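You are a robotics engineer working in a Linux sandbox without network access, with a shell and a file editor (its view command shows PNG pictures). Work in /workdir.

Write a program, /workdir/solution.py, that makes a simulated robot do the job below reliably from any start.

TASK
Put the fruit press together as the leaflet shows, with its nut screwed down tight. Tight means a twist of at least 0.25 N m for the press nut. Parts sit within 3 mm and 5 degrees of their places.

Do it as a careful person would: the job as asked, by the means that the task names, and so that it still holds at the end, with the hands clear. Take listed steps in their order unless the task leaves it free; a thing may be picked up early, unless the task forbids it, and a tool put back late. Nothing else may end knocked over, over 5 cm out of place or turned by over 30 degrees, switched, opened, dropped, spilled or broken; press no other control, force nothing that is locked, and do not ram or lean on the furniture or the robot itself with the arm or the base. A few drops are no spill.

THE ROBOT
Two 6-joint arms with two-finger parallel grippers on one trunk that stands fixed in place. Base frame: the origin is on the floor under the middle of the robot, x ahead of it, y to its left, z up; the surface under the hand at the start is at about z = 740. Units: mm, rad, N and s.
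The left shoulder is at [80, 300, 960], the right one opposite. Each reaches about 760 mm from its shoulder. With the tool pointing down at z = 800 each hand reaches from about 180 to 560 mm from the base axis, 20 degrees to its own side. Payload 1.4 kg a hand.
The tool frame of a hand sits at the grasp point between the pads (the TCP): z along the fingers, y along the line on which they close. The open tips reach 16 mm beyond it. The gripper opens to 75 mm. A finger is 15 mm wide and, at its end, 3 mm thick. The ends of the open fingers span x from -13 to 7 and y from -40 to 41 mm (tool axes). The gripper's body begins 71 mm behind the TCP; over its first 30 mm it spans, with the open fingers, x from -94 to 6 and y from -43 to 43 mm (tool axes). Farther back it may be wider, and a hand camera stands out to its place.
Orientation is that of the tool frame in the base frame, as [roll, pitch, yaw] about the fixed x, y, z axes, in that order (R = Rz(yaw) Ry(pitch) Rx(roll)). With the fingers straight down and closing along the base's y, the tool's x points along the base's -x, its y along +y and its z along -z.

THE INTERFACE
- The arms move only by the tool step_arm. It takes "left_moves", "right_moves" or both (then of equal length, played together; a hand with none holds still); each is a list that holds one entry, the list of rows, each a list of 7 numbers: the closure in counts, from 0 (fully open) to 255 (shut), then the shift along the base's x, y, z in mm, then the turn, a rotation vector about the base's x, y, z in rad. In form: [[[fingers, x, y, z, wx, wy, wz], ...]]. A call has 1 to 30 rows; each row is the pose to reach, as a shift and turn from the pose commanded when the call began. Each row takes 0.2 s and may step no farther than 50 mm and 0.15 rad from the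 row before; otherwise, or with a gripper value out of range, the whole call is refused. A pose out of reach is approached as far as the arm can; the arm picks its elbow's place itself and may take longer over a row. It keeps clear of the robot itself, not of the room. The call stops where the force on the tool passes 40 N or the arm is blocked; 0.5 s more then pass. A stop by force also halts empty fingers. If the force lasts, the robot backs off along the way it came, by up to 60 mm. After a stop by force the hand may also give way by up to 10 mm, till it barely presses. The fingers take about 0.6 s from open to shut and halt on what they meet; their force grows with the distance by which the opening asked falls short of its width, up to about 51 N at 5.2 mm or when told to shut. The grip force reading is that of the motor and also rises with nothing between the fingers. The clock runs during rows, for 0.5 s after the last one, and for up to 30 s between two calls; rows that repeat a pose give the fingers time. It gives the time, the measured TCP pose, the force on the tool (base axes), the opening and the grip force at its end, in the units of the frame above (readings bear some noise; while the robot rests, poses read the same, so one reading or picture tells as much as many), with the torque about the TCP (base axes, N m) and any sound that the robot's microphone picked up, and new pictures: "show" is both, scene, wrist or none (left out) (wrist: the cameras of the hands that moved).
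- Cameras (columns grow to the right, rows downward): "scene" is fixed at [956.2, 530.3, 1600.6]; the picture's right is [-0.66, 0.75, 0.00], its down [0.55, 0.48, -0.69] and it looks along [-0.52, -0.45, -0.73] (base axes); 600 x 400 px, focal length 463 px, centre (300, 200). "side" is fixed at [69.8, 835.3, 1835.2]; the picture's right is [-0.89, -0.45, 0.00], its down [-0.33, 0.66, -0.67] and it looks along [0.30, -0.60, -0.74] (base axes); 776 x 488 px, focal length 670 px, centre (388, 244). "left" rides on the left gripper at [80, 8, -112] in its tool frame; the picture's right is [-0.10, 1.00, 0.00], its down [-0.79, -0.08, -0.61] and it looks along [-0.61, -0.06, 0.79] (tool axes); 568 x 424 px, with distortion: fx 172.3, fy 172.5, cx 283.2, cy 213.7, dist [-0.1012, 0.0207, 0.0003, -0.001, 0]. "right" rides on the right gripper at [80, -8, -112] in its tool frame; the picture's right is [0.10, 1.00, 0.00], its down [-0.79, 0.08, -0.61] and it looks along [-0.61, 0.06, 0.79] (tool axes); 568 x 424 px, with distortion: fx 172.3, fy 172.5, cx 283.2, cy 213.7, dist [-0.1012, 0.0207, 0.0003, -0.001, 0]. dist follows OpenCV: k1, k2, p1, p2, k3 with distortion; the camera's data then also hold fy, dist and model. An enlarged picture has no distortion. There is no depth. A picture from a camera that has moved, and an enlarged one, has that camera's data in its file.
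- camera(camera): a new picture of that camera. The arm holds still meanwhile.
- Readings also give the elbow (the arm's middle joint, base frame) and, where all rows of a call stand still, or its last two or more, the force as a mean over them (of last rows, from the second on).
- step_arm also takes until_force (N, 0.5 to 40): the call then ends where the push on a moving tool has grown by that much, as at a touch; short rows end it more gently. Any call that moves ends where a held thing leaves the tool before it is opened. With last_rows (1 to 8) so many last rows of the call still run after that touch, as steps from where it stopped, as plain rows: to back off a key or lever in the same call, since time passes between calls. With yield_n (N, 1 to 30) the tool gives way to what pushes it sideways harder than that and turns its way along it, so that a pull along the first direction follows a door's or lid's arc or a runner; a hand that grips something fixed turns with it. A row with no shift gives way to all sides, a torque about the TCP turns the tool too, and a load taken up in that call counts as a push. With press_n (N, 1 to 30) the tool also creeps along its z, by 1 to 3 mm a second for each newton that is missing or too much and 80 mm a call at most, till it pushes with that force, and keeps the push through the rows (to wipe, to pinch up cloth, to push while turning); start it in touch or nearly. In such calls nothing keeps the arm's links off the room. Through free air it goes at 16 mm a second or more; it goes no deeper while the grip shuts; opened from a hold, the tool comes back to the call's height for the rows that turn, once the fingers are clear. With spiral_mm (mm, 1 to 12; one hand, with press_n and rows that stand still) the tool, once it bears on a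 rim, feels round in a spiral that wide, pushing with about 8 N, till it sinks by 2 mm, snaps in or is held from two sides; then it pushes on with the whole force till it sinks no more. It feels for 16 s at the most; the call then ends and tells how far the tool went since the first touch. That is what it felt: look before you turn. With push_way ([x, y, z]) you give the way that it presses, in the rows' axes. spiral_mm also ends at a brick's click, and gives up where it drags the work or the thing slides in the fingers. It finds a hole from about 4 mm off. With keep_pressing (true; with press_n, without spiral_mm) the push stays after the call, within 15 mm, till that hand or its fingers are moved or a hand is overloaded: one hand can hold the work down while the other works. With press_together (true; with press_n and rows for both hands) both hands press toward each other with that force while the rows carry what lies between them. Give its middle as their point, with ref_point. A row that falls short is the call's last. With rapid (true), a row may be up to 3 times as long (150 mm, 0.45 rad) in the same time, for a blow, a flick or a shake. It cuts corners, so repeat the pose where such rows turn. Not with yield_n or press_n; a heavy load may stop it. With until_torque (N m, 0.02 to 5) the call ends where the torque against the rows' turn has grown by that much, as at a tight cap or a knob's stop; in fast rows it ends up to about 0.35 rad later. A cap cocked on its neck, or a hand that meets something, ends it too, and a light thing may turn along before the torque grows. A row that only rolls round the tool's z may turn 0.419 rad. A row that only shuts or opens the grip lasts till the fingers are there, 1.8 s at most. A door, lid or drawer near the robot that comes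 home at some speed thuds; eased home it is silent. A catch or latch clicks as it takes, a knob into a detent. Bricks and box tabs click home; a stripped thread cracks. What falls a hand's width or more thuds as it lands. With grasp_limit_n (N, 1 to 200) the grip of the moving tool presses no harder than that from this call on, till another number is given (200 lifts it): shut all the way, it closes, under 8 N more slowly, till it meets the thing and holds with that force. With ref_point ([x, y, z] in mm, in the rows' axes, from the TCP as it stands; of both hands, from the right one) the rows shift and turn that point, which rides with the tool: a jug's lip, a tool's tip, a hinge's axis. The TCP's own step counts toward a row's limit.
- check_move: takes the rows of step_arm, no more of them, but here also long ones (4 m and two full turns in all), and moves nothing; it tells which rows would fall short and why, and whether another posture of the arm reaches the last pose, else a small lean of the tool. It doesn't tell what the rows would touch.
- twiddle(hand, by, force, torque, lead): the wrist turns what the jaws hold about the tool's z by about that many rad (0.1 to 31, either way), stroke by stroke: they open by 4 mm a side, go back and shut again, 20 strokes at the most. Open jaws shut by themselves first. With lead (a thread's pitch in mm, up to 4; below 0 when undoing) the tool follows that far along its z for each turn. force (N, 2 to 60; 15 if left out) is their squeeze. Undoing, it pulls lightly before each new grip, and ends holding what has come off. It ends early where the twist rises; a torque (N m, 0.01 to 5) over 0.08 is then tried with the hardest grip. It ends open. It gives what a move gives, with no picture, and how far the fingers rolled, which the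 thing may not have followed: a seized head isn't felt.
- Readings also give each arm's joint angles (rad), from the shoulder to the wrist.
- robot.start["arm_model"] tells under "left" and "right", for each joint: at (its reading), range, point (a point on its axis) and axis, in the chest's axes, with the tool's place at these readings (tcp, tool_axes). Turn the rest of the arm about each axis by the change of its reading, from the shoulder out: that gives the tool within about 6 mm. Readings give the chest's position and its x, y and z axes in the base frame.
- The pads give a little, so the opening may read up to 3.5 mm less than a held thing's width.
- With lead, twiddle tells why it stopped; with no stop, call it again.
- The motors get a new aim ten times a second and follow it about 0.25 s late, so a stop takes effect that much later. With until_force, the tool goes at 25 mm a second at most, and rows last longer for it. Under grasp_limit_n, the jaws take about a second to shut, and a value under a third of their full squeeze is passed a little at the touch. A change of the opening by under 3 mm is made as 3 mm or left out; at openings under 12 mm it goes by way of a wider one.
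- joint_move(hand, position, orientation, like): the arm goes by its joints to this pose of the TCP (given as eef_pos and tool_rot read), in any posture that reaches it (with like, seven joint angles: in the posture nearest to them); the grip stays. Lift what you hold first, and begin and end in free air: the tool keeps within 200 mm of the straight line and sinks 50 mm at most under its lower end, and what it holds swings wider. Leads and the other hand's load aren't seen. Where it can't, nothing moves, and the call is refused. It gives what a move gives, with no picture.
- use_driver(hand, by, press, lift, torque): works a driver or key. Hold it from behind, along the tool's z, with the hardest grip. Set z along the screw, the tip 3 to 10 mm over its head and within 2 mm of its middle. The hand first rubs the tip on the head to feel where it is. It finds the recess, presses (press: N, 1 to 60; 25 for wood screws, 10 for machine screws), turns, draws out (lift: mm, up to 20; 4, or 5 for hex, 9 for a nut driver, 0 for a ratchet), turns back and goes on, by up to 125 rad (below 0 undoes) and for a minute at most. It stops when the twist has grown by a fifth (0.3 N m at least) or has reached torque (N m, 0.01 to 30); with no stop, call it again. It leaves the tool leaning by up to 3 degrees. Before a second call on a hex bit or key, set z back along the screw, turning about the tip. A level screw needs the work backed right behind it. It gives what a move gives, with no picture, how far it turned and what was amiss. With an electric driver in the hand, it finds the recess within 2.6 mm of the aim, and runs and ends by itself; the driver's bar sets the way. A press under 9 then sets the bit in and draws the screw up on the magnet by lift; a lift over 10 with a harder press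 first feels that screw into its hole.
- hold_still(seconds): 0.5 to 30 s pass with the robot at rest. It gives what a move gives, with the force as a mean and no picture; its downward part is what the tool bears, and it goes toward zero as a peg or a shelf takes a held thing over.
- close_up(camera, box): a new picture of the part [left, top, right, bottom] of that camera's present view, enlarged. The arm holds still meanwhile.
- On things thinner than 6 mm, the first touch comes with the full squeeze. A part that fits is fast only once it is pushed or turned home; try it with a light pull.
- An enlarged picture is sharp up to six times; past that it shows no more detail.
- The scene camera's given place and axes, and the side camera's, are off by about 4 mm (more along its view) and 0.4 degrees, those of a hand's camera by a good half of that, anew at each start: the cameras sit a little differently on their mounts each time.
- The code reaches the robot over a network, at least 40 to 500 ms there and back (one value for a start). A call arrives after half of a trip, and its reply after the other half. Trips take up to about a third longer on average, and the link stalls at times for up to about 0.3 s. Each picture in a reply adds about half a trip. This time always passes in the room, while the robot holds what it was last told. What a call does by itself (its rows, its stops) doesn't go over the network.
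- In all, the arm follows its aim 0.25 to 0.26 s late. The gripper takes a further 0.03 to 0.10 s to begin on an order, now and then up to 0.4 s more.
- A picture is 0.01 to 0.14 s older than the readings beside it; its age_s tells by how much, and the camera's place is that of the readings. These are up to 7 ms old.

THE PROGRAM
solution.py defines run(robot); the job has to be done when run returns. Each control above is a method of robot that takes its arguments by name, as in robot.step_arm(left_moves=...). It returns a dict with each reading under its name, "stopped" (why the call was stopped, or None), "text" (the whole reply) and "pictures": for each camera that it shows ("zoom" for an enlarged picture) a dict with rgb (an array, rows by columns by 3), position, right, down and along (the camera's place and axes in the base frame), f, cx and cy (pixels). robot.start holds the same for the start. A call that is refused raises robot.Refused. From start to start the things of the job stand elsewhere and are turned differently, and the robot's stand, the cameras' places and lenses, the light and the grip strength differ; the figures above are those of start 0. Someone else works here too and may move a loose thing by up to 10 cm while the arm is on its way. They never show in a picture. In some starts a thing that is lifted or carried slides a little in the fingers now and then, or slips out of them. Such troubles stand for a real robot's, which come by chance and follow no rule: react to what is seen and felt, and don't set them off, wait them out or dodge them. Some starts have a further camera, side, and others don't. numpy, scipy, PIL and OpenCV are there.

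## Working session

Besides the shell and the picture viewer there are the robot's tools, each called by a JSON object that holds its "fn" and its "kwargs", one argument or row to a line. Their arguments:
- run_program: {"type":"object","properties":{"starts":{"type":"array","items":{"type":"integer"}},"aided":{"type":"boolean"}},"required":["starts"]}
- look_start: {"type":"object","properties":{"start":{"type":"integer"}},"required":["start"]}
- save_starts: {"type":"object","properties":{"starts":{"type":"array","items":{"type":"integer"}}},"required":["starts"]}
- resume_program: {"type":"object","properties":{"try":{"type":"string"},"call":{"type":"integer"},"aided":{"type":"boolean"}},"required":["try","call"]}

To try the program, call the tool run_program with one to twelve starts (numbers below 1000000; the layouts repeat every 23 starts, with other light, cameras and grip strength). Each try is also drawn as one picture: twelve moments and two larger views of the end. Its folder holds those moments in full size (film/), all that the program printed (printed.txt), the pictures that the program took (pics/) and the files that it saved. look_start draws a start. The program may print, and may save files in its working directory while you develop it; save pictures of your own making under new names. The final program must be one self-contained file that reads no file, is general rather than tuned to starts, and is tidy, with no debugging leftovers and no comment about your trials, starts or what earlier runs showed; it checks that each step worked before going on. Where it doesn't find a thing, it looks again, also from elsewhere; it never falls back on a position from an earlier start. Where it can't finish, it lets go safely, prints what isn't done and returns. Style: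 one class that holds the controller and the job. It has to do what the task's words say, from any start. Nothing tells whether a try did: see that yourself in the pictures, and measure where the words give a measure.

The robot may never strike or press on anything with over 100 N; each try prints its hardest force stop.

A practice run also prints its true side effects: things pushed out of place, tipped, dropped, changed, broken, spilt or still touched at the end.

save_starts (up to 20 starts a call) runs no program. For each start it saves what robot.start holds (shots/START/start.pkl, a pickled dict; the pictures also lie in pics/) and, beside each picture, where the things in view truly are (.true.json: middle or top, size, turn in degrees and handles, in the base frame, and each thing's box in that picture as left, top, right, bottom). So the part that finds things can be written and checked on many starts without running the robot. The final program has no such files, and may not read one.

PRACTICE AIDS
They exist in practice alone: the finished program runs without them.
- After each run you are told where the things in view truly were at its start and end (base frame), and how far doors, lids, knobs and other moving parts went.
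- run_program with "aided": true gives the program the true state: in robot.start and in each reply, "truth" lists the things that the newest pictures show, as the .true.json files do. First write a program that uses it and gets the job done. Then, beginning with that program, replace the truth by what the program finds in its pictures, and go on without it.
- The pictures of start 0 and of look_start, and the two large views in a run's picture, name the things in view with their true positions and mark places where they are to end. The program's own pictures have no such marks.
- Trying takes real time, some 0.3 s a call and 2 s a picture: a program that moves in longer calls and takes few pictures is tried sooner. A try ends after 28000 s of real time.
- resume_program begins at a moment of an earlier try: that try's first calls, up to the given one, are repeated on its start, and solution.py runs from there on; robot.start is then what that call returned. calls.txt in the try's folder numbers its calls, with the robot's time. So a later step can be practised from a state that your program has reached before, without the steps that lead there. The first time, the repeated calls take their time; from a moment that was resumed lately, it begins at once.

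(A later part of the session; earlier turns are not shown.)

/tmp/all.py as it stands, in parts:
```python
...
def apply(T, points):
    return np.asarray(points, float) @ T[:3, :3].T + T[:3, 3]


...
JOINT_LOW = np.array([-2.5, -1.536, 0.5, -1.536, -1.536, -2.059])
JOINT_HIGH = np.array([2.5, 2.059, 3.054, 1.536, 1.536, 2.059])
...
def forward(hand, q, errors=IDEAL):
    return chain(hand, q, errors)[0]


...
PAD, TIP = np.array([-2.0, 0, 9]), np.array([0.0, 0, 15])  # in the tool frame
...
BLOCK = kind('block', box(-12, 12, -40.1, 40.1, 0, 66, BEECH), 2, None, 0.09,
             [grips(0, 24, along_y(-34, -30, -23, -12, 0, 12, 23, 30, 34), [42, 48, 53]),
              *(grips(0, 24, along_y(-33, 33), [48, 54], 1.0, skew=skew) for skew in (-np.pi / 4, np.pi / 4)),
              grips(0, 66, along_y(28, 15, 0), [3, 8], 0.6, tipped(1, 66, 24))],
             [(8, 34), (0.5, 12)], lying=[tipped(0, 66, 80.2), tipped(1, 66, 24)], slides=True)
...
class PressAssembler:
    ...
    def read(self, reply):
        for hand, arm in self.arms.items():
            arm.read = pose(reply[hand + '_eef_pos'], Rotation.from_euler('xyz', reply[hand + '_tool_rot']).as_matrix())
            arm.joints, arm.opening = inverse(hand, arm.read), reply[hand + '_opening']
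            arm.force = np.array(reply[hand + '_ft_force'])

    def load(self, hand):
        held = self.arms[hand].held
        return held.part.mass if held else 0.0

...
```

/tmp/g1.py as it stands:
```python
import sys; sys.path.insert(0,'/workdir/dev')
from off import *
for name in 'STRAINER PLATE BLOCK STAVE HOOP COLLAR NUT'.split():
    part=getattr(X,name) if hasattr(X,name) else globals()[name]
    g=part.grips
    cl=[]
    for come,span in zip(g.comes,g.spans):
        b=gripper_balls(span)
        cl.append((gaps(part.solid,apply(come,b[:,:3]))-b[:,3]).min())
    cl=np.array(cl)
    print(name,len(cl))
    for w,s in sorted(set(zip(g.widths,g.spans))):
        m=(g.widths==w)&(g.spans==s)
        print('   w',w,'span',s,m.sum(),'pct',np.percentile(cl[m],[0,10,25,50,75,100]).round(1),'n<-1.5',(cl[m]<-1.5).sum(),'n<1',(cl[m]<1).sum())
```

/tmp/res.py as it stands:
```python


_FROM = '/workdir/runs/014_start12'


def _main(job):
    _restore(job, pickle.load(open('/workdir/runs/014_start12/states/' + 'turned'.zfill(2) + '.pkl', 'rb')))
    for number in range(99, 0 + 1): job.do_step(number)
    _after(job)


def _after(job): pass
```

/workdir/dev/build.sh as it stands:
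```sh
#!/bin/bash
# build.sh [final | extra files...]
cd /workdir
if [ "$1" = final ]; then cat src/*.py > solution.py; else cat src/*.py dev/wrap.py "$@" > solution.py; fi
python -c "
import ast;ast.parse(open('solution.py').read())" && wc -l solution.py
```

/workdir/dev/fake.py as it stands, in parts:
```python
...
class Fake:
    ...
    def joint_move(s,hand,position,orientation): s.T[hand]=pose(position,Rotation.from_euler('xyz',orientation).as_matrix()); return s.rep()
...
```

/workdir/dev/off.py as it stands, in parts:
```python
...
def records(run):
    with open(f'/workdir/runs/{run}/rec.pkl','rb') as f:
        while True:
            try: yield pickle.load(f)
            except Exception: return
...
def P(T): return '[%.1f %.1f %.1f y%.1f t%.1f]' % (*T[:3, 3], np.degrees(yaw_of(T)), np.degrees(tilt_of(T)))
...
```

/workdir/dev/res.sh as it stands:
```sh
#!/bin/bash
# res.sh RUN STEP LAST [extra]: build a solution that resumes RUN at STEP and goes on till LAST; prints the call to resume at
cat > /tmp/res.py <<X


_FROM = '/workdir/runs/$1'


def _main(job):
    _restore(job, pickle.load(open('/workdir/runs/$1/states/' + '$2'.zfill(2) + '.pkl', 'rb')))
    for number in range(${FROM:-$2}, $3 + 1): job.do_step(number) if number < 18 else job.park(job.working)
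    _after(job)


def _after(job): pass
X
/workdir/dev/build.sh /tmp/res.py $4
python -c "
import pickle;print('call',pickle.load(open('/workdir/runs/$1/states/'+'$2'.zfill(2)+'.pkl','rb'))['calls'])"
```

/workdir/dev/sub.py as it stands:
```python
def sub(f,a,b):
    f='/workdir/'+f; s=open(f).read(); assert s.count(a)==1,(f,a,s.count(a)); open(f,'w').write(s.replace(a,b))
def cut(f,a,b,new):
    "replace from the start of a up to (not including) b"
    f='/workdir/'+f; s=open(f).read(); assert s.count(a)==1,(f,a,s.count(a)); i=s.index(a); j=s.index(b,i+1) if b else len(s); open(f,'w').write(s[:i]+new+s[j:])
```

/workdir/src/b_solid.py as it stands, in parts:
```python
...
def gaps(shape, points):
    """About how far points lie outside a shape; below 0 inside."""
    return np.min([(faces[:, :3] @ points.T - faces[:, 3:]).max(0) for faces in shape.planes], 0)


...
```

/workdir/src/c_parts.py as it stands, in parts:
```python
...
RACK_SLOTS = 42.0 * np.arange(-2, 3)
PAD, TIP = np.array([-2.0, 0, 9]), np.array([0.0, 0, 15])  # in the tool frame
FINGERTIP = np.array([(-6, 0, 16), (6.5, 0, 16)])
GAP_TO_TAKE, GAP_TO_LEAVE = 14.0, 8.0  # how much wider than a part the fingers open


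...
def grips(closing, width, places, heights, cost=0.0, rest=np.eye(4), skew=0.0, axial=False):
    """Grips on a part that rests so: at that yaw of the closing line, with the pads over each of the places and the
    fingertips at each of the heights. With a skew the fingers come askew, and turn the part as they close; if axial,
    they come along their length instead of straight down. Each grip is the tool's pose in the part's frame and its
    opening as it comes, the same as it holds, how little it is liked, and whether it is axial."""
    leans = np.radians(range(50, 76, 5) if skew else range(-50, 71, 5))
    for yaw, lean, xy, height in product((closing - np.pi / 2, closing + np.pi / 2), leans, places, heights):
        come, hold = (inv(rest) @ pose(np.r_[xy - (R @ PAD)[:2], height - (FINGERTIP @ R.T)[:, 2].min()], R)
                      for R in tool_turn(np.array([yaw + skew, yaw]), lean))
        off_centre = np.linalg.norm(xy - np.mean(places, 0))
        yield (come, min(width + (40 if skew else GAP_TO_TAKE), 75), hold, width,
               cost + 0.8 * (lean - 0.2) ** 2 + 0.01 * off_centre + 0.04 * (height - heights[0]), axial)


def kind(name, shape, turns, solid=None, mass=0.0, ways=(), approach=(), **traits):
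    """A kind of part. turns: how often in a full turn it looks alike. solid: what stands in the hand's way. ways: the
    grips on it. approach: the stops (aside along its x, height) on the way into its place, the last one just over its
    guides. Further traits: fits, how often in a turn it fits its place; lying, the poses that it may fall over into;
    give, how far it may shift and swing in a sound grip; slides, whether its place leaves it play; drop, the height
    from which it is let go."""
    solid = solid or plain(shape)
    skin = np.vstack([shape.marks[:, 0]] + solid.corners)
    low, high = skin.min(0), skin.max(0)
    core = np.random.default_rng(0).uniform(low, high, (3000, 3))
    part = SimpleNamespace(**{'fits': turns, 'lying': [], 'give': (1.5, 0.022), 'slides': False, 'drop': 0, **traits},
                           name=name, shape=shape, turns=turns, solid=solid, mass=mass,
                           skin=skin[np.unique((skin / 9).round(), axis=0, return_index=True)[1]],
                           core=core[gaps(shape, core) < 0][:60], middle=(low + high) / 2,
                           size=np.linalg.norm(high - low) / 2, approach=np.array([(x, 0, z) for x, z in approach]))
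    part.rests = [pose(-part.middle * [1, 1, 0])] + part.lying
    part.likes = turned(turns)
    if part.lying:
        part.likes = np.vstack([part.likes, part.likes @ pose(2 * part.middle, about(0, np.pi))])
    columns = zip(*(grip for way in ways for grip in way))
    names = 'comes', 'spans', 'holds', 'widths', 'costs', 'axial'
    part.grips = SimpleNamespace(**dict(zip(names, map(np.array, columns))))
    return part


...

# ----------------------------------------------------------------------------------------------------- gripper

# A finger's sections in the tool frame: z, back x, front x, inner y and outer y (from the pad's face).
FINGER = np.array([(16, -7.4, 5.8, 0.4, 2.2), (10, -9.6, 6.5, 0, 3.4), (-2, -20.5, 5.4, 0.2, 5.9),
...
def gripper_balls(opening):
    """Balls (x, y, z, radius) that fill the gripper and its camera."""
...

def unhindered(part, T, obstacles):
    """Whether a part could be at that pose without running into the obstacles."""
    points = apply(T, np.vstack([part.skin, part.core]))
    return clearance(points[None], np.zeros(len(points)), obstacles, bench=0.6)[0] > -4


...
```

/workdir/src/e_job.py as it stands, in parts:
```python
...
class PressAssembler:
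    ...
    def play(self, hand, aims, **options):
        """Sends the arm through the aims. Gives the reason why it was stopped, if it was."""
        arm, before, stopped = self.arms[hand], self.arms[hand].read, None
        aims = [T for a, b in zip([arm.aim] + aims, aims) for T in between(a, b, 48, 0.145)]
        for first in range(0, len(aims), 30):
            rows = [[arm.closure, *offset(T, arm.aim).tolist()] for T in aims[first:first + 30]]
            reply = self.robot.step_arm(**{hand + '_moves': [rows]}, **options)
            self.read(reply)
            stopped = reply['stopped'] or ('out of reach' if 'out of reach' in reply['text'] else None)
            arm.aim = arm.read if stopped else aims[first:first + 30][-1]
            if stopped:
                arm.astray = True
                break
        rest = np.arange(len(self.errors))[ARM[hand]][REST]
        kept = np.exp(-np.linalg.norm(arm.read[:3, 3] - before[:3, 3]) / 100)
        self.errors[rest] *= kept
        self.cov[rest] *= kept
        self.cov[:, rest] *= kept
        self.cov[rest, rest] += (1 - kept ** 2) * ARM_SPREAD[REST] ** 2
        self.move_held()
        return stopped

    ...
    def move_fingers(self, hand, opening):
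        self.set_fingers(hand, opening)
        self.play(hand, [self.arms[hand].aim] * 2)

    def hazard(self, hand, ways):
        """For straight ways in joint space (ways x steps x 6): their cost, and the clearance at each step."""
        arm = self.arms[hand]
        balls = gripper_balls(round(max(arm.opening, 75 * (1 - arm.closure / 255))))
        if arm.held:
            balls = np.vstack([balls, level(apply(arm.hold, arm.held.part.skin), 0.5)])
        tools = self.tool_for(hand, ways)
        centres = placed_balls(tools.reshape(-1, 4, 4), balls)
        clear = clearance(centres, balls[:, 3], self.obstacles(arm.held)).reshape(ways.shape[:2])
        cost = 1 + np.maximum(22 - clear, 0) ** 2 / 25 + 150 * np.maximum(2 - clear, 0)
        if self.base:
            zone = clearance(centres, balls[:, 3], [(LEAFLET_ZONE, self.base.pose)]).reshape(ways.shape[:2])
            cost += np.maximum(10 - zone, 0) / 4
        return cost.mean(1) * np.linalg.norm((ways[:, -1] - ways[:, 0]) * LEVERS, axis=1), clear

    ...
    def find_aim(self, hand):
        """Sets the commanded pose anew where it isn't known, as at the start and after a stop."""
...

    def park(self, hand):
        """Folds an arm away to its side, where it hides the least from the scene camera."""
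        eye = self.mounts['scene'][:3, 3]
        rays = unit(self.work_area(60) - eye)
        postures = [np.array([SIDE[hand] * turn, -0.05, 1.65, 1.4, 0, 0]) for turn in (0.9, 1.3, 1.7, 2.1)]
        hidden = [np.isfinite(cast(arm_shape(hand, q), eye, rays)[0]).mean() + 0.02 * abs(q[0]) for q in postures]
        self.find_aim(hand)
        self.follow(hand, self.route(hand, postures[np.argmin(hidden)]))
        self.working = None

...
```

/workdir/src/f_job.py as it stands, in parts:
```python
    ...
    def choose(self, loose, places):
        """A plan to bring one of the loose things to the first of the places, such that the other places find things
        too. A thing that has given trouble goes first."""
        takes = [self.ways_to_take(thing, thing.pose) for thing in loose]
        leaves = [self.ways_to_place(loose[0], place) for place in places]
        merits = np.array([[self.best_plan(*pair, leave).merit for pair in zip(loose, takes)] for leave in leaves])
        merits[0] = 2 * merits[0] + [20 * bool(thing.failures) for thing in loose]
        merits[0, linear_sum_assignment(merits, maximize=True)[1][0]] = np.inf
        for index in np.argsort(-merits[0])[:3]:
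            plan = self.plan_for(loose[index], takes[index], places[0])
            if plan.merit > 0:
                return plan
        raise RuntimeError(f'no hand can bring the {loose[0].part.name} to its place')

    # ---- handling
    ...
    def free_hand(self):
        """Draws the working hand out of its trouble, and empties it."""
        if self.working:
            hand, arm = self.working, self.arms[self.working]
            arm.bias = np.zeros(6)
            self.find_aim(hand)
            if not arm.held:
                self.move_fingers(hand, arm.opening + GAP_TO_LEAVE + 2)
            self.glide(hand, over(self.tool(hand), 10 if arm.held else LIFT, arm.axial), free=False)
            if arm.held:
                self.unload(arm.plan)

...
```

```bash
cd /workdir && sed -n 180,240p runs/023_start2/log.txt | cut -c1-200; sed -n 225,262p runs/023_start11/log.txt | cut -c1-200
```

```text
 221.2   223    travel right [458.9 -284.5 809.5 y90.0 t165.1]
 230.2   231     . call 99 r 21 miss [-1.39 -0.42 -1.02] F [-3.4 -1.2  0.3] open 33.3
 230.2   231    examine_hold right True
 230.2   232     fit PLATE (v32) sup 0.71 n 195 [0.3 -1.5 -0.3 | -0.0 -0.5 -0.1] [490.8 -290.6 763.6 y179.9 t0.1] TRUE-EST [-4.3   0.59  1.37] yaw 90.0 tilt 1
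 230.2   232     fit PLATE (v32) sup 0.71 n 195 [0.4 -1.6 -0.4 | -0.0 -0.5 -0.1] [490.8 -290.6 763.6 y179.9 t0.1] TRUE-EST [-4.31  0.63  1.43] yaw 90.0 tilt 1
 230.2   232     fit PLATE (v32) sup 0.71 n 195 [0.4 -1.6 -0.4 | -0.0 -0.5 -0.1] [490.8 -290.7 763.6 y179.9 t0.1] TRUE-EST [-4.31  0.64  1.45] yaw 90.0 tilt 1
 232.5   234    ROBOT step_arm stopped in row 2 (right hand): the held thing left the tool; the commanded pose is now the measured one ['stopped in row 2 (right hand): the held thing left the tool; th
 232.5   234    . call 101 r 2 miss [4.18 1.39 5.22] F [0.5 0.2 0.8] open 0.0
 232.5   234    TROUBLE the half plate slipped out of the fingers
 232.5   234   free_hand
 233.5   234    ROBOT joint_move stopped (right hand): the held thing left the tool; the commanded pose is now the measured one ['stopped (right hand): the held thing left the tool; the commanded pose
 236.6   237    . call 104 r 4 miss [-4.36 -0.32 -8.08] F [ 0.1 -0.6 -0.8] open 10.0
 236.6   237   hunt half plate[496.5 -287.1 740.0 y-179.9 t0.8] [0.0 0.0 45.0 y180.0 t0.0]
 236.6   237    travel right [433.2 -316.4 1004.2 y-132.4 t159.9]
 243.4   241     . call 105 r 19 miss [-3.87 -1.25 -6.75] F [-0.1  0.4 -0.3] open 74.7
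 243.4   242    fit BASE (v33) sup 0.78 n 92 [-1.4 -0.5 -1.8 | -0.1 0.1 0.1] [573.3 0.1 738.2 y0.1 t0.2] 
 243.4   242    travel right [441.6 -249.9 1004.2 y136.0 t159.9]
 247.6   245     . call 107 r 14 miss [ -4.57  -0.03 -11.18] F [-2.8 -0.8 -1. ] open 74.7
 247.6   246    fit BASE (v34) sup 0.78 n 79 [-0.1 -0.7 -0.4 | -0.1 -0.0 0.0] [574.6 -0.0 739.6 y0.1 t0.1] 
 247.6   247    make_out half plate[496.5 -287.1 740.0 y-179.9 t0.8] (v33 v34 v35) <(2411, 3)> ([496.5 -287.1 740.0 y-179.9 t0.8] [574.7 0.6 785.0 y-180.0 t0.0])
 247.6   250     fit PLATE (v33 v34 v35) sup 0.81 n 762 [-0.7 -2.8 1.6 | 0.2 -0.5 -0.7] [495.8 -290.0 741.6 y179.4 t1.3] TRUE-EST [-4.85  0.78 -0.99] yaw 89.0 tilt 0
 247.6   250     fit PLATE (v33 v34 v35) sup 0.00 n 0 [0.0 0.0 0.0 | 0.0 0.0 0.0] [574.7 0.6 785.0 y-180.0 t0.0] TRUE-EST [54.79 -1.58  0.  ] yaw -90.0 tilt 0
 247.6   251     fit PLATE (v33 v34 v35) sup 0.81 n 760 [1.3 -0.5 1.6 | 0.2 -1.1 -0.5] [495.7 -290.0 741.6 y179.4 t1.1] TRUE-EST [-4.83  0.79 -1.06] yaw 89.0 tilt 0
 247.6   251     fit PLATE (v33 v34 v35) sup 0.23 n 185 [2.5 -2.8 -0.1 | 0.1 0.2 -1.9] [522.8 -227.2 739.9 y-1.9 t0.3] TRUE-EST [-91.41 -60.76   0.25] yaw 89.0 tilt 0
 247.6   251     fit PLATE (v33 v34 v35) sup 0.25 n 353 [-2.5 2.5 -0.2 | 0.4 -1.1 -5.3] [522.9 -311.9 739.8 y-5.3 t1.2] TRUE-EST [-90.87  25.77  -0.35] yaw 89.0 tilt 0
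 247.6   251     fit PLATE (v33 v34 v35) sup 0.47 n 766 [-0.8 2.0 1.8 | 0.8 -1.1 -15.7] [495.7 -289.6 741.8 y-170.0 t1.4] TRUE-EST [-5.25  6.02 -1.13] yaw 89.0 tilt 0
 247.6   251     fit PLATE (v33 v34 v35) sup 0.40 n 422 [-0.0 -3.9 4.5 | -10.7 -0.0 -3.3] [476.0 -268.4 802.2 y-71.3 t112.3] TRUE-EST [ -2.96   0.88 -14.64] yaw 89.0 tilt 0
 247.6   252     fit PLATE (v33 v34 v35) sup 0.36 n 427 [5.7 5.1 2.3 | -0.6 0.7 2.2] [477.3 -311.5 798.4 y68.7 t112.4] TRUE-EST [ -5.09   1.34 -10.23] yaw 89.0 tilt 0
 247.6   252     fit PLATE (v33 v34 v35) sup 0.80 n 762 [-0.8 -5.4 -7.1 | -1.7 5.0 -5.2] [495.9 -289.9 742.0 y179.5 t1.6] TRUE-EST [-4.81  0.81 -1.12] yaw 89.0 tilt 0
 247.6   252     fit PLATE (v33 v34 v35) sup 0.37 n 609 [8.2 3.3 0.6 | 3.3 -4.8 9.0] [492.7 -289.8 739.1 y-179.0 t98.0] TRUE-EST [-6.79  0.9  -4.42] yaw 89.0 tilt 0
 247.6   252     fit PLATE (v33 v34 v35) sup 0.40 n 376 [1.1 -0.3 0.3 | 4.3 6.4 -0.6] [471.8 -270.7 792.7 y-155.6 t116.2] TRUE-EST [-6.99  1.53 -1.66] yaw 89.0 tilt 0
 247.6   252     fit PLATE (v33 v34 v35) sup 0.34 n 393 [6.1 -3.1 5.4 | 4.4 3.2 -12.7] [479.3 -258.6 795.4 y-88.4 t108.9] TRUE-EST [  0.62  -7.07 -14.15] yaw 89.0 tilt 0
 247.6   253     fit PLATE (v33 v34 v35) sup 0.80 n 762 [4.3 -3.9 -6.6 | -9.8 -8.8 -5.8] [495.8 -289.9 741.9 y179.5 t1.5] TRUE-EST [-4.8   0.81 -1.17] yaw 89.0 tilt 0
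 247.6   253     fit PLATE (v33 v34 v35) sup 0.31 n 615 [1.9 -1.2 -2.9 | 3.0 6.7 6.8] [481.0 -307.7 791.3 y93.7 t96.6] TRUE-EST [ 1.42  6.54 -3.71] yaw 89.0 tilt 0
 247.6   253     -> True
 247.6   253   choose (half plate[495.8 -290.0 741.6 y179.4 t1.3]) ([0.0 0.0 45.0 y180.0 t0.0])
 247.6   253    -> {half plate right merit 4.05 w24/38 lean 30 pad [38.  0. 35.] [495.8 -290.0 741.6 y179.4 t1.3] -> [0.0 0.0 45.0 y180.0 t0.0]}
 247.6   253   take {half plate right merit 4.05 w24/38 lean 30 pad [38.  0. 35.] [495.8 -290.0 741.6 y179.4 t1.3] -> [0.0 0.0 45.0 y180.0 t0.0]}
 247.6   253    travel right [450.7 -289.9 822.8 y179.3 t148.7]
 258.3   259     . call 110 r 15 miss [ 0.28  0.37 -1.93] F [ 0.8 -0.6  0.6] open 37.7
 258.3   260    fit PLATE (v36) sup 0.70 n 236 [1.7 1.1 -0.9 | -0.5 0.6 -0.1] [497.5 -288.8 740.7 y179.4 t0.7] TRUE-EST [-6.73 -0.56 -0.38] yaw 89.0 tilt 0
 259.8   261    . call 112 r 1 miss [-4.09 -0.82 -8.1 ] F [-3.4  0.  -0.2] open 37.7
 260.8   262    . call 113 r 1 miss [-1.7  -0.15 -3.28] F [ 0.5  0.7 -2.1] open 37.7
 262.1   263    . call 114 r 3 miss [-0.2  -0.82 -2.91] F [-0.2  0.1  1.5] open 37.7
 265.1   265    . call 116 r 4 miss [-0.8   0.68 -0.65] F [-2.  -0.9 -1.3] open 23.3
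 265.1   265   put {half plate right merit 4.05 w24/38 lean 30 pad [38.  0. 35.] [495.8 -290.0 741.6 y179.4 t1.3] -> [0.0 0.0 45.0 y180.0 t0.0]}
 265.1   265    travel right [518.1 0.6 866.4 y-180.0 t150.1]
 270.6   271     . call 117 r 22 miss [-2.52 -1.11  1.09] F [-3.6 -1.3 -1.4] open 23.3
 270.6   271    examine_hold right True
 270.6   272     fit BASE (v37) sup 0.76 n 1016 [0.0 0.0 -0.0 | 0.0 0.0 0.0] [574.7 0.6 740.0 y0.0 t0.0] 
 270.6   274     fit BASE (v38) sup 0.68 n 786 [-0.5 2.0 0.7 | 0.2 0.0 0.0] [574.2 2.6 740.7 y0.0 t0.2] 
 270.6   274     fit PLATE (v37 v38) sup 0.74 n 391 [-0.4 0.2 -0.4 | 0.4 -0.0 -0.1] [560.1 -2.0 825.1 y179.7 t0.2] TRUE-EST [-4.59 -1.15 -0.15] yaw 90.0 tilt 1
 270.6   274     fit PLATE (v37 v38) sup 0.74 n 391 [-0.4 0.2 -0.4 | 0.4 -0.1 -0.1] [560.1 -2.0 825.1 y179.7 t0.2] TRUE-EST [-4.59 -1.15 -0.15] yaw 90.0 tilt 1
 270.6   274     fit PLATE (v37 v38) sup 0.74 n 391 [-0.4 0.2 -0.4 | 0.4 -0.1 -0.1] [560.1 -2.0 825.1 y179.7 t0.2] TRUE-EST [-4.59 -1.15 -0.15] yaw 90.0 tilt 1
 273.6   276    . call 120 r 2 miss [-4.85 -3.51 -1.52] F [ 0.6  1.2 -0.6] open 23.3
 274.5   278    . call 121 r 1 miss [-3.57 -1.9  -1.42] F [-2.3 -1.1 -1.2] open 23.3
 275.5   280    . call 122 r 1 miss [-1.16 -0.69 -0.8 ] F [-3.  -2.1 -0.8] open 23.3
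 276.5   281    . call 123 r 1 miss [-0.28  0.84  1.5 ] F [ 2.2  1.7 -0.7] open 23.3
 277.4   282    . call 124 r 1 miss [-0.1   0.84  1.42] F [ 0.7  0.3 -0.5] open 23.3
 278.5   283    . call 125 r 1 miss [-0.57  0.42 -0.88] F [ 3.3  1.5 -0.3] open 23.3
 278.5   283    lower right [574.6 0.6 785.0 y-180.0 t0.0] 25.00
 246.2   270  do_step 4
 246.2   270   choose (block[731.3 235.9 740.0 y-11.4 t0.0]) ([0.0 -25.5 67.0 y-90.0 t0.0])
 246.2   271    relay {block left merit 0.00 w24/38 lean -50 pad [  0. -34.  50.] [731.3 235.9 740.0 y-11.4 t0.0] -> [-0.0 -25.5 67.0 y-90.0 t0.0]} ways ways
 246.2   271     -> {block left merit 2.96 w24/64 lean 65 pad [  0. -33.  59.] [731.3 235.9 740.0 y-11.4 t0.0] -> [88.7 -275.8 0.0 y14.9 t0.0] RELAY}
 246.2   271    -> {block left merit 2.96 w24/64 lean 65 pad [  0. -33.  59.] [731.3 235.9 740.0 y-11.4 t0.0] -> [88.7 -275.8 0.0 y14.9 t0.0] RELAY}
 246.2   271   take {block left merit 2.96 w24/64 lean 65 pad [  0. -33.  59.] [731.3 235.9 740.0 y-11.4 t0.0] -> [88.7 -275.8 0.0 y14.9 t0.0] RELAY}
 246.2   271    travel left [719.8 211.1 840.7 y123.6 t115.0]
 253.7   275     . call 132 l 27 miss [2.11 0.63 1.77] F [-5.1 -0.4 -0.4] open 64.3
 253.7   277    fit BLOCK (v41) sup 0.76 n 141 [0.9 -0.2 -0.6 | -0.1 0.2 -1.4] [732.2 235.7 739.4 y-12.8 t0.2] TRUE-EST [-2.32  0.23  0.64] yaw -12.0 tilt 0
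 255.1   278    . call 134 l 2 miss [-0.34  1.01 -4.59] F [-7.7 -0.5  0.8] open 64.3
 256.4   279    . call 135 l 3 miss [2.52 1.07 3.47] F [1.  0.2 0.8] open 64.3
 257.2   280    . call 136 l 1 miss [2.41 0.25 6.38] F [-0.7  0.   1.5] open 64.3
 258.2   280    . call 137 l 1 miss [ 2.94 -1.06  5.27] F [-6.2 -0.7  2. ] open 64.3
 259.0   281    . call 138 l 1 miss [3.78 1.29 5.57] F [ 0.8 -0.5  1.6] open 64.3
 259.9   282    . call 139 l 1 miss [3.76 0.25 6.65] F [ 7.6 -0.2 -0.7] open 64.3
 260.9   283    . call 140 l 1 miss [3.21 2.11 4.23] F [-5.1 -0.2  2.5] open 64.5
 261.7   284    . call 141 l 1 miss [1.49 0.62 4.76] F [-4.9 -0.2  2. ] open 64.3
 261.7   284    TROUBLE the fingers do not get around the block
 261.7   284   free_hand
 263.2   285    ROBOT step_arm None ['left hand out of reach, approached as far as the arm can: row 1 (row 1: the arm is stretched; short by 0.0 mm and 0.07 rad)']
 264.5   286    . call 143 l 3 miss [ -7.36  -2.56 -21.  ] F [ 6.2  0.3 -1.7] open 74.4
 264.5   286   hunt block[732.2 235.7 739.4 y-12.8 t0.2] [0.0 -25.5 67.0 y-90.0 t0.0]
 264.5   286    travel left [622.7 171.9 969.6 y-153.4 t137.0]
 269.5   289     . call 145 l 17 miss [-0.11 -1.4   1.18] F [ 4.  -1.3  1.6] open 74.4
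 269.5   290    fit BASE (v42) sup 0.00 n 0 [0.0 0.0 0.0 | 0.0 0.0 0.0] [438.3 367.7 740.0 y45.1 t0.0] 
 269.5   290    travel left [627.3 306.3 969.6 y142.4 t137.0]
 273.2   292     . call 147 l 14 miss [ 1.49  2.39 -0.35] F [3.7 0.9 0.2] open 74.4
 273.2   293    fit BASE (v43) sup 0.00 n 0 [0.0 0.0 0.0 | 0.0 0.0 0.0] [438.3 367.7 740.0 y45.1 t0.0] 
 273.2   294    make_out block[732.2 235.7 739.4 y-12.8 t0.2] (v42 v43 v44) <(2464, 3)> ([732.2 235.7 739.4 y-12.8 t0.2] [456.4 349.7 807.0 y-44.9 t0.0])
 273.2   297     fit BLOCK (v42 v43 v44) sup 0.81 n 447 [-0.3 0.5 0.5 | 0.5 -1.0 1.2] [731.9 236.2 739.9 y-11.6 t1.0] TRUE-EST [-1.42  0.05  0.09] yaw -12.0 tilt 0
 273.2   297     fit BLOCK (v42 v43 v44) sup 0.00 n 0 [0.0 0.0 0.0 | 0.0 0.0 0.0] [456.4 349.7 807.0 y-44.9 t0.0] TRUE-EST [-35.41  36.31   0.  ] yaw -45.0 tilt 0
 273.2   297     fit BLOCK (v42 v43 v44) sup 0.81 n 447 [-0.1 -1.3 -0.1 | 0.4 -0.9 3.4] [731.9 236.2 739.9 y168.4 t1.0] TRUE-EST [-1.42  0.04  0.08] yaw -12.0 tilt 0
 273.2   297     fit BLOCK (v42 v43 v44) sup 0.81 n 447 [-7.2 5.7 -0.1 | 0.2 -1.0 18.2] [732.0 236.1 739.9 y168.2 t1.0] TRUE-EST [-1.44  0.07  0.09] yaw -12.0 tilt 0
 273.2   297     fit BLOCK (v42 v43 v44) sup 0.81 n 447 [6.9 -8.3 -0.0 | 0.3 -0.9 18.2] [731.9 236.3 740.0 y168.2 t1.0] TRUE-EST [-1.37 -0.    0.04] yaw -12.0 tilt 0
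 273.2   297     fit BLOCK (v42 v43 v44) sup 0.80 n 447 [-7.0 -1.2 -0.2 | 0.8 -0.9 -26.2] [732.1 236.3 739.8 y-11.2 t1.2] TRUE-EST [-1.5   0.06  0.17] yaw -12.0 tilt 0
 273.2   298     fit BLOCK (v42 v43 v44) sup 0.40 n 432 [1.0 0.8 1.8 | 0.6 -2.8 4.7] [721.1 195.8 781.9 y169.6 t88.8] TRUE-EST [ 3.04  7.71 -9.56] yaw -12.0 tilt 0
 273.2   298     fit BLOCK (v42 v43 v44) sup 0.35 n 432 [-0.2 -1.0 1.4 | -0.5 -2.3 1.4] [723.3 211.7 781.5 y166.4 t89.9] TRUE-EST [-1.1  -7.74 -8.56] yaw -12.0 tilt 0
 273.2   298     fit BLOCK (v42 v43 v44) sup 0.22 n 432 [1.1 3.6 1.0 | -0.1 -0.2 -3.5] [714.0 262.4 781.1 y11.5 t89.9] TRUE-EST [ 9.42  5.99 -8.19] yaw -12.0 tilt 0
```

```bash
cd /workdir && cat > /tmp/g2.py <<'E'
exec(open('/workdir/dev/off.py').read())
M=[r for r in records('023_start11') if r[0]=='move' and r[1]=='left']
for i,r in enumerate(M):
    T=forward('left',r[4])
    if T[0,3]>690 or (i and forward('left',M[i-1][4])[0,3]>690): print(i,P(T),'want',r[3][-1],'aim',r[5],'read',r[6],r[7])
E
python /tmp/g2.py | head -30; grep -n "" runs/023_start11/calls.txt | sed -n 138,146p | cut -c1-300; python - <<'E'
import pickle
s=pickle.load(open('/workdir/shots/0/start.pkl','rb'))
for j in s['arm_model']['left']['joints'] if 'joints' in s['arm_model']['left'] else s['arm_model']['left'].items(): print(j)
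E
```

```text
70 [713.3 211.5 844.0 y121.9 t114.5] want [ 0.04  1.28  0.66  0.36 -0.88 -0.6 ] aim [ 0.03  1.3   0.65  0.31 -0.88 -0.65] read [ 0.03  1.28  0.66  0.3  -0.88 -0.65] [-5.1 -0.4 -0.4]
71 [711.5 212.0 829.2 y123.7 t115.1] want [ 0.04  1.34  0.57  0.41 -0.9  -0.63] aim [ 0.04  1.35  0.56  0.38 -0.91 -0.68] read [ 0.04  1.35  0.56  0.37 -0.9  -0.67] [-7.7 -0.5  0.8]
72 [714.2 212.1 808.2 y120.9 t114.4] want [ 0.04  1.39  0.59  0.34 -0.9  -0.63] aim [ 0.03  1.39  0.6   0.3  -0.9  -0.68] read [ 0.03  1.38  0.61  0.28 -0.9  -0.67] [1.  0.2 0.8]
73 [714.1 211.2 808.1 y120.9 t114.5] want [ 0.04  1.39  0.59  0.34 -0.9  -0.63] aim [ 0.03  1.4   0.59  0.3  -0.9  -0.68] read [ 0.03  1.38  0.6   0.28 -0.9  -0.67] [-0.7  0.   1.5]
74 [714.7 209.9 807.0 y120.8 t114.5] want [ 0.04  1.39  0.59  0.34 -0.9  -0.63] aim [ 0.03  1.41  0.59  0.31 -0.9  -0.68] read [ 0.03  1.39  0.59  0.29 -0.9  -0.67] [-6.2 -0.7  2. ]
75 [715.5 212.3 807.3 y120.6 t114.5] want [ 0.04  1.39  0.59  0.34 -0.9  -0.63] aim [ 0.04  1.4   0.6   0.31 -0.9  -0.68] read [ 0.04  1.39  0.57  0.29 -0.9  -0.67] [ 0.8 -0.5  1.6]
76 [715.5 211.3 808.4 y119.8 t114.4] want [ 0.04  1.39  0.59  0.34 -0.9  -0.63] aim [ 0.03  1.38  0.61  0.31 -0.9  -0.67] read [ 0.03  1.39  0.58  0.29 -0.9  -0.68] [ 7.6 -0.2 -0.7]
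77 [714.9 213.1 806.0 y119.0 t114.2] want [ 0.04  1.39  0.59  0.34 -0.9  -0.63] aim [ 0.03  1.4   0.61  0.31 -0.9  -0.67] read [ 0.04  1.38  0.62  0.26 -0.91 -0.68] [-5.1 -0.2  2.5]
78 [713.2 211.6 806.6 y120.5 t114.7] want [ 0.04  1.39  0.59  0.34 -0.9  -0.63] aim [ 0.03  1.41  0.6   0.32 -0.9  -0.67] read [ 0.03  1.38  0.61  0.28 -0.9  -0.68] [-4.9 -0.2  2. ]
79 [706.2 208.1 815.2 y119.9 t114.6] want [ 0.04  1.33  0.59  0.38 -0.9  -0.64] aim [ 0.03  1.31  0.59  0.34 -0.9  -0.68] read [ 0.03  1.3   0.73  0.23 -0.9  -0.68] [ 6.2  0.3 -1.7]
80 [614.1 170.6 972.1 y-153.3 t136.9] want [-0.33  0.87  0.72  0.97  0.51  0.64] aim [-0.34  0.86  0.72  0.93  0.52  0.6 ] read [-0.34  0.87  0.73  0.92  0.51  0.6 ] [ 4.  -1.3  1.6]
82 [711.4 210.2 838.9 y120.8 t114.8] want [ 0.03  1.26  0.71  0.32 -0.88 -0.61] aim [ 0.02  1.27  0.7   0.28 -0.88 -0.66] read [ 0.03  1.27  0.7   0.28 -0.88 -0.66] [ 5.8  0.4 -0.4]
83 [711.8 209.4 809.0 y121.0 t114.6] want [ 0.04  1.38  0.61  0.33 -0.91 -0.63] aim [ 0.04  1.39  0.61  0.29 -0.91 -0.68] read [ 0.03  1.36  0.64  0.26 -0.9  -0.67] [-6.6 -0.5  0.6]
84 [713.5 210.1 807.8 y120.7 t114.3] want [ 0.04  1.39  0.61  0.33 -0.91 -0.63] aim [ 0.04  1.4   0.6   0.29 -0.91 -0.67] read [ 0.03  1.37  0.63  0.26 -0.9  -0.67] [-0.2 -0.5  1.6]
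85 [713.8 210.1 807.4 y120.1 t114.4] want [ 0.04  1.39  0.61  0.33 -0.91 -0.63] aim [ 0.04  1.4   0.6   0.3  -0.91 -0.68] read [ 0.03  1.38  0.61  0.27 -0.9  -0.68] [-4.5 -0.4  1.2]
86 [713.5 210.4 807.5 y120.5 t114.3] want [ 0.04  1.39  0.61  0.33 -0.91 -0.63] aim [ 0.04  1.41  0.6   0.3  -0.91 -0.67] read [ 0.03  1.38  0.61  0.27 -0.91 -0.67] [-3.2 -0.9  1.5]
87 [713.8 209.5 806.9 y120.6 t114.3] want [ 0.04  1.39  0.61  0.33 -0.91 -0.63] aim [ 0.04  1.41  0.59  0.31 -0.9  -0.67] read [ 0.03  1.38  0.61  0.27 -0.91 -0.67] [-2.8  1.   2.4]
88 [714.8 210.7 806.2 y120.1 t114.3] want [ 0.04  1.39  0.61  0.33 -0.91 -0.63] aim [ 0.04  1.41  0.59  0.31 -0.9  -0.67] read [ 0.03  1.39  0.59  0.28 -0.91 -0.67] [-8.4 -1.4  3.4]
89 [713.9 210.1 808.3 y121.5 t114.7] want [ 0.04  1.39  0.61  0.33 -0.91 -0.63] aim [ 0.04  1.38  0.6   0.31 -0.9  -0.66] read [ 0.03  1.39  0.57  0.31 -0.9  -0.67] [-3.9 -0.4  1.9]
90 [709.0 209.6 828.5 y124.9 t115.3] want [ 0.04  1.36  0.54  0.44 -0.91 -0.63] aim [ 0.03  1.34  0.53  0.4  -0.91 -0.67] read [ 0.03  1.36  0.55  0.39 -0.91 -0.67] [-1.6 -0.8  0. ]
91 [613.8 170.1 969.1 y-153.9 t137.1] want [-0.33  0.88  0.71  0.97  0.51  0.64] aim [-0.34  0.86  0.72  0.94  0.52  0.6 ] read [-0.34  0.88  0.71  0.93  0.52  0.6 ] [ 7.  -2.7  1.2]
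138:138 259.0 s step_arm
139:139 259.9 s step_arm
140:140 260.9 s step_arm
141:141 261.7 s step_arm
142:142 263.2 s step_arm
143:143 264.5 s step_arm
144:144 265.4 s joint_move
145:145 269.5 s step_arm
146:146 269.6 s close_up
('at', [-0.00559, 0.4667, 0.0, 1.62508, 1.04091, 1.57725, -0.00506])
('range', [[-2.58309, 3.01942], [-1.53589, 2.05949], [0.0, 0.0], [0.03491, 3.05433], [-1.53589, 1.53589], [0.03491, 3.10669], [-2.05949, 2.05949]])
('point', [[60.0, 300.0, -40.9], [80.0, 300.1, 0.0], [80.0, 300.1, 0.0], [198.8, 300.7, 235.8], [441.1, 302.1, 165.9], [481.3, 302.3, 92.2], [442.1, 302.3, 56.6]])
('axis', [[0.0, 0.0, -1.0], [-0.0055, 1.0, 0.0], [0.0, 0.0, 0.0], [-0.0055, 1.0, 0.0], [-0.0055, 1.0, 0.0], [0.9999, 0.0055, 0.0089], [-0.0089, -0.0065, 0.9999]])
('slides', [False, False, False, False, False, False, False])
('tcp', [399.3, 303.2, -74.8])
('tool_axes', [[-1.0, -0.0006, -0.0089], [-0.0006, 1.0, 0.0065], [0.0089, 0.0065, -0.9999]])
```

```bash
cd /workdir && cat runs/*/log.txt 2>/dev/null | grep -o "\(left\|right\) hand out of reach[^]]*" | sed 's/row [0-9]*/row N/g' | cut -c1-260 | sort | uniq -c | sort -rn | head -20; cat runs/*/log.txt | grep -o "stopped[^;']*" | sed 's/row [0-9]*/row N/g' | sort | uniq -c | sort -rn | head
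```

```text
      2 left hand out of reach, approached as far as the arm can: row N (row N: the arm would meet the robot's body; short by 9.0 mm and 0.017 rad)"
      2 left hand out of reach, approached as far as the arm can: row N (row N: the arm would meet the robot's body; short by 4.0 mm and 0.017 rad)"
      1 left hand out of reach, approached as far as the arm can: row N (row N: the arm would meet the robot's body; short by 7.0 mm and 0.017 rad)"
      1 left hand out of reach, approached as far as the arm can: row N (row N: the arm would meet the robot's body; short by 6.0 mm and 0.017 rad)"
      1 left hand out of reach, approached as far as the arm can: row N (row N: the arm would meet the robot's body; short by 5.0 mm and 0.017 rad)"
      1 left hand out of reach, approached as far as the arm can: row N (row N: the arm would meet the robot's body; short by 5.0 mm and 0.0 rad)"
      1 left hand out of reach, approached as far as the arm can: row N (row N: the arm would meet the robot's body; short by 4.0 mm and 0.0 rad)"
      1 left hand out of reach, approached as far as the arm can: row N (row N: the arm would meet the robot's body; short by 3.0 mm and 0.017 rad)"
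      1 left hand out of reach, approached as far as the arm can: row N (row N: the arm is stretched; short by 0.0 mm and 0.07 rad)'
      7 stopped: out of reach
      4 stopped in row N (right hand): the held thing left the tool
      4 stopped in row N (right hand): the arm was blocked (hand on something outside)
      2 stopped: stopped in row N (right hand): the arm was blocked (hand on something outside)
      2 stopped in row N (left hand): the held thing left the tool
      2 stopped (right hand): the held thing left the tool
```

```bash
cd /workdir && cp -r src src_ctx7 && cat > /tmp/e1.py <<'E'
exec(open('/workdir/dev/sub.py').read())
# move the gripper section before the parts
f='/workdir/src/c_parts.py'; s=open(f).read()
i=s.index('\n\n# ----------------------------------------------------------------------------------------------------- gripper')
parts,grip=s[:i],s[i:]
parts=parts.replace("""PAD, TIP = np.array([-2.0, 0, 9]), np.array([0.0, 0, 15])  # in the tool frame
FINGERTIP = np.array([(-6, 0, 16), (6.5, 0, 16)])
""","")
grip=grip.replace("""# A finger's sections""","""PAD, TIP = np.array([-2.0, 0, 9]), np.array([0.0, 0, 15])  # in the tool frame
FINGERTIP = np.array([(-6, 0, 16), (6.5, 0, 16)])

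# A finger's sections""")
open(f,'w').write(grip+parts.rstrip('\n')+'\n')
sub('src/c_parts.py',"""    columns = zip(*(grip for way in ways for grip in way))
""","""    columns = zip(*(grip for way in ways for grip in way if fits_around(solid, *grip[:2])))
""")
sub('src/c_parts.py',"""def unhindered(""","""def fits_around(solid, T, opening):
    \"\"\"Whether the open gripper at that pose keeps off a solid.\"\"\"
    balls = gripper_balls(opening)
    return (gaps(solid, apply(T, balls[:, :3])) - balls[:, 3]).min() > -0.8


def unhindered(""")
sub('src/e_job.py',"""        if stopped:
            raise RuntimeError(f'the {hand} arm was stopped: {stopped}')""","""        if stopped and (free or 'blocked' not in stopped):
            raise RuntimeError(f'the {hand} arm was stopped: {stopped}')""")
cut('src/e_job.py',"""        arm = self.arms[hand]
        if arm.astray:""","""    def park(""","""        arm = self.arms[hand]
        for _ in range(3):
            if arm.astray:
                T = forward(hand, (arm.joints - [0, 0.02, 0, 0, 0, 0]).clip(JOINT_LOW + 0.03, JOINT_HIGH - 0.03))
                angles = Rotation.from_matrix(T[:3, :3]).as_euler('xyz')
                with suppress(self.robot.Refused):
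                    reply = self.robot.joint_move(hand=hand, position=T[:3, 3].tolist(), orientation=angles.tolist())
                    self.read(reply)
                    arm.astray, arm.bias = bool(reply['stopped']), np.zeros(6)
                    arm.aim = arm.read if arm.astray else T

""")
sub('src/f_job.py',"""            arm.bias = np.zeros(6)
            self.find_aim(hand)
            if not arm.held:
                self.move_fingers(hand, arm.opening + GAP_TO_LEAVE + 2)
""","""            if not arm.held:
                self.move_fingers(hand, arm.opening + GAP_TO_LEAVE + 2)
            arm.bias = np.zeros(6)
            self.find_aim(hand)
""")
sub('src/f_job.py',"""            if plan.merit > 0:
                return plan
        raise""","""            if plan.merit > 0:
                return plan
        loose[merits[0].argmax()].lost = True
        raise""")
E
python /tmp/e1.py && sed -i 's/^import sys; sys.path.*$//; s/^from off import \*/exec(open("\/workdir\/dev\/off.py").read())/; s/part=getattr(X,name) if hasattr(X,name) else globals()\[name\]/part=globals()[name]/' /tmp/g1.py && time python /tmp/g1.py; head -5 src/c_parts.py; tail -3 src/b_solid.py
```

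```text
STRAINER 400
   w 3 span 17.0 250 pct [6.9 6.9 6.9 6.9 6.9 6.9] n<-1.5 0 n<1 0
   w 30 span 44.0 150 pct [7.1 7.1 7.1 7.1 7.1 7.1] n<-1.5 0 n<1 0
PLATE 1440
   w 7 span 21.0 200 pct [-0.1 -0.   0.1  0.1  0.2  0.2] n<-1.5 0 n<1 200
   w 24 span 38.0 750 pct [2.9 3.1 3.2 6.9 6.9 6.9] n<-1.5 0 n<1 0
   w 34 span 48.0 490 pct [0.4 3.  3.1 3.2 7.  7. ] n<-1.5 0 n<1 18
BLOCK 1710
   w 24 span 38.0 1350 pct [-0.4  7.   7.   7.   7.   7. ] n<-1.5 0 n<1 2
   w 24 span 64.0 60 pct [-0.6 -0.2  5.6  5.6  5.7  5.8] n<-1.5 0 n<1 12
   w 66 span 75.0 300 pct [4.5 4.5 4.5 4.5 4.5 4.5] n<-1.5 0 n<1 0
STAVE 899
   w 10 span 24.0 600 pct [6.9 6.9 6.9 6.9 6.9 6.9] n<-1.5 0 n<1 0
   w 33 span 47.0 299 pct [5.2 7.  7.  7.  7.  7. ] n<-1.5 0 n<1 0
HOOP 42
   w 14.5 span 28.5 42 pct [0.1 1.4 2.9 4.3 5.5 6. ] n<-1.5 0 n<1 4
COLLAR 50
   w 36 span 50.0 50 pct [-0.6 -0.5 -0.4 -0.4 -0.3 -0.3] n<-1.5 0 n<1 50
NUT 50
   w 34 span 48.0 50 pct [4.6 6.8 6.8 6.8 6.9 6.9] n<-1.5 0 n<1 0


# ----------------------------------------------------------------------------------------------------- gripper

PAD, TIP = np.array([-2.0, 0, 9]), np.array([0.0, 0, 15])  # in the tool frame
            marks.append(mark[None])
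            looks.append(look)
    return np.concatenate(marks), np.array(looks, int)
real	0m1.275s
user	0m1.161s
sys	0m0.070s
```

```bash
cd /workdir && python - <<'E'
exec(open('/workdir/dev/sub.py').read())
sub('src/c_parts.py','''    """Whether the open gripper at that pose keeps off a solid."""
    balls = gripper_balls(opening)
''','''    """Whether the open gripper at that pose keeps off a solid, with some play between its fingers."""
    balls = gripper_balls(opening - 6)
''')
E
python /tmp/g1.py | grep -A4 "BLOCK\|PLATE"; dev/res.sh 023_start11 4 4
```

```text
PLATE 1436
   w 7 span 21.0 200 pct [-0.1 -0.   0.1  0.1  0.2  0.2] n<-1.5 0 n<1 200
   w 24 span 38.0 750 pct [2.9 3.1 3.2 6.9 6.9 6.9] n<-1.5 0 n<1 0
   w 34 span 48.0 486 pct [0.4 3.  3.1 3.2 7.  7. ] n<-1.5 0 n<1 16
BLOCK 1702
   w 24 span 38.0 1350 pct [-0.4  7.   7.   7.   7.   7. ] n<-1.5 0 n<1 2
   w 24 span 64.0 52 pct [-0.   5.6  5.6  5.6  5.7  5.8] n<-1.5 0 n<1 4
   w 66 span 75.0 300 pct [4.5 4.5 4.5 4.5 4.5 4.5] n<-1.5 0 n<1 0
STAVE 899
2013 solution.py
call 131
```

```bash
cd /workdir && cat > /tmp/g3.py <<'E'
exec(open('/workdir/dev/off.py').read())
g=BLOCK.grips
for come,span in zip(g.comes,g.spans):
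    b=gripper_balls(span); d=(gaps(BLOCK.solid,apply(come,b[:,:3]))-b[:,3])
    if span==64 and d.min()<3: print(apply(come,PAD),come[:3,2],d.min(),b[d.argmin()])
E
python /tmp/g3.py
```

```text
[  0.   -33.    65.01] [-0.54 -0.54 -0.64] -0.013692339604877368 [  3.96 -35.04  -4.     3.04]
[ 0.   33.   65.01] [ 0.54  0.54 -0.64] -0.013692339604882697 [  3.96 -35.04  -4.     3.04]
[  0.   -33.    65.01] [ 0.54 -0.54 -0.64] -0.013692339604882697 [ 3.96 35.04 -4.    3.04]
[ 0.   33.   65.01] [-0.54  0.54 -0.64] -0.013692339604877368 [ 3.96 35.04 -4.    3.04]
```

```bash
cd /workdir && sed -i 's/range(50, 76, 5) if skew/range(55, 76, 5) if skew/' src/c_parts.py && python /tmp/g3.py; dev/res.sh 023_start11 4 4; head -3 runs/023_start11/calls.txt; ls runs/023_start11
```

```text
2013 solution.py
call 131
1 0.8 s joint_move
2 2.3 s step_arm
3 5.0 s step_arm
calls.txt
film
film.png
fits
log.txt
pics
printed.txt
rec.pkl
solution.py
states
```

{"fn": "resume_program", "kwargs": {
  "try": "023_start11",
  "call": 131,
  "aided": true
}}

```text
start 11: the program ran to its end; ended at 353 s after 47 calls; force stops 0; side effects: none; picture: runs/024_start11/film.png
truly, at the start (base frame, mm): oak stave middle [174.0, 610.0, 798.0], turned -39.0 degrees; oak stave middle [207.0, 584.0, 798.0], turned -39.0 degrees; oak stave middle [240.0, 558.0, 798.0], turned -39.0 degrees; oak stave middle [273.0, 531.0, 798.0], turned -39.0 degrees; oak stave middle [305.0, 505.0, 798.0], turned -39.0 degrees; oak stave middle [578.0, 187.0, 798.0], turned -42.0 degrees; oak stave middle [609.0, 158.0, 798.0], turned -42.0 degrees; oak stave middle [640.0, 130.0, 798.0], turned -42.0 degrees; oak stave middle [671.0, 102.0, 798.0], turned -42.0 degrees; oak stave middle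 [702.0, 74.0, 798.0], turned -42.0 degrees; steel hoop middle [335.0, 726.0, 751.0], turned -13.0 degrees; half plate middle [447.0, 206.0, 761.0], turned -25.0 degrees; press block middle [579.0, 311.0, 773.0], turned -15.0 degrees; half plate middle [536.0, 68.0, 761.0], turned -55.0 degrees; press block middle [730.0, 236.0, 773.0], turned -12.0 degrees; thrust collar middle [271.0, 380.0, 748.0], turned -61.0 degrees
truly, at the end (base frame, mm): oak stave middle [174.0, 610.0, 798.0], turned -39.0 degrees; oak stave middle [207.0, 584.0, 798.0], turned -39.0 degrees; oak stave middle [240.0, 558.0, 798.0], turned -39.0 degrees; oak stave middle [273.0, 531.0, 798.0], turned -39.0 degrees; oak stave middle [305.0, 505.0, 798.0], turned -39.0 degrees; oak stave middle [578.0, 187.0, 798.0], turned -42.0 degrees; oak stave middle [609.0, 158.0, 798.0], turned -42.0 degrees; oak stave middle [640.0, 130.0, 798.0], turned -42.0 degrees; oak stave middle [671.0, 102.0, 798.0], turned -42.0 degrees; oak stave middle [702.0, 74.0, 798.0], turned -42.0 degrees; steel hoop middle [335.0, 726.0, 751.0], turned -13.0 degrees; half plate middle [460.0, 389.0, 806.0], turned -45.0 degrees; press block middle [421.0, 386.0, 840.0], turned -45.0 degrees; half plate middle [419.0, 347.0, 806.0], turned 135.0 degrees; press block middle [754.0, 256.0, 752.0], turned -114.0 degrees; thrust collar middle [271.0, 380.0, 748.0], turned -61.0 degrees
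no hand can bring the block to its place; trying again
no hand can bring the block to its place; trying again
the fingers missed the block; trying again
no hand can bring the block to its place; trying again
no hand can bring the block to its place; trying again
no hand can bring the block to its place; trying again
part])
  File "solution.py", line 1923, in outer
    try: r = inner(self, *a, **kw)
             ~~~~~^^^^^^^^^^^^^^^^
  File "solution.py", line 1508, in choose
    raise RuntimeError(f'no hand can bring the {loose[0].part.name} to its place')
RuntimeError: no hand can bring the block to its place
```

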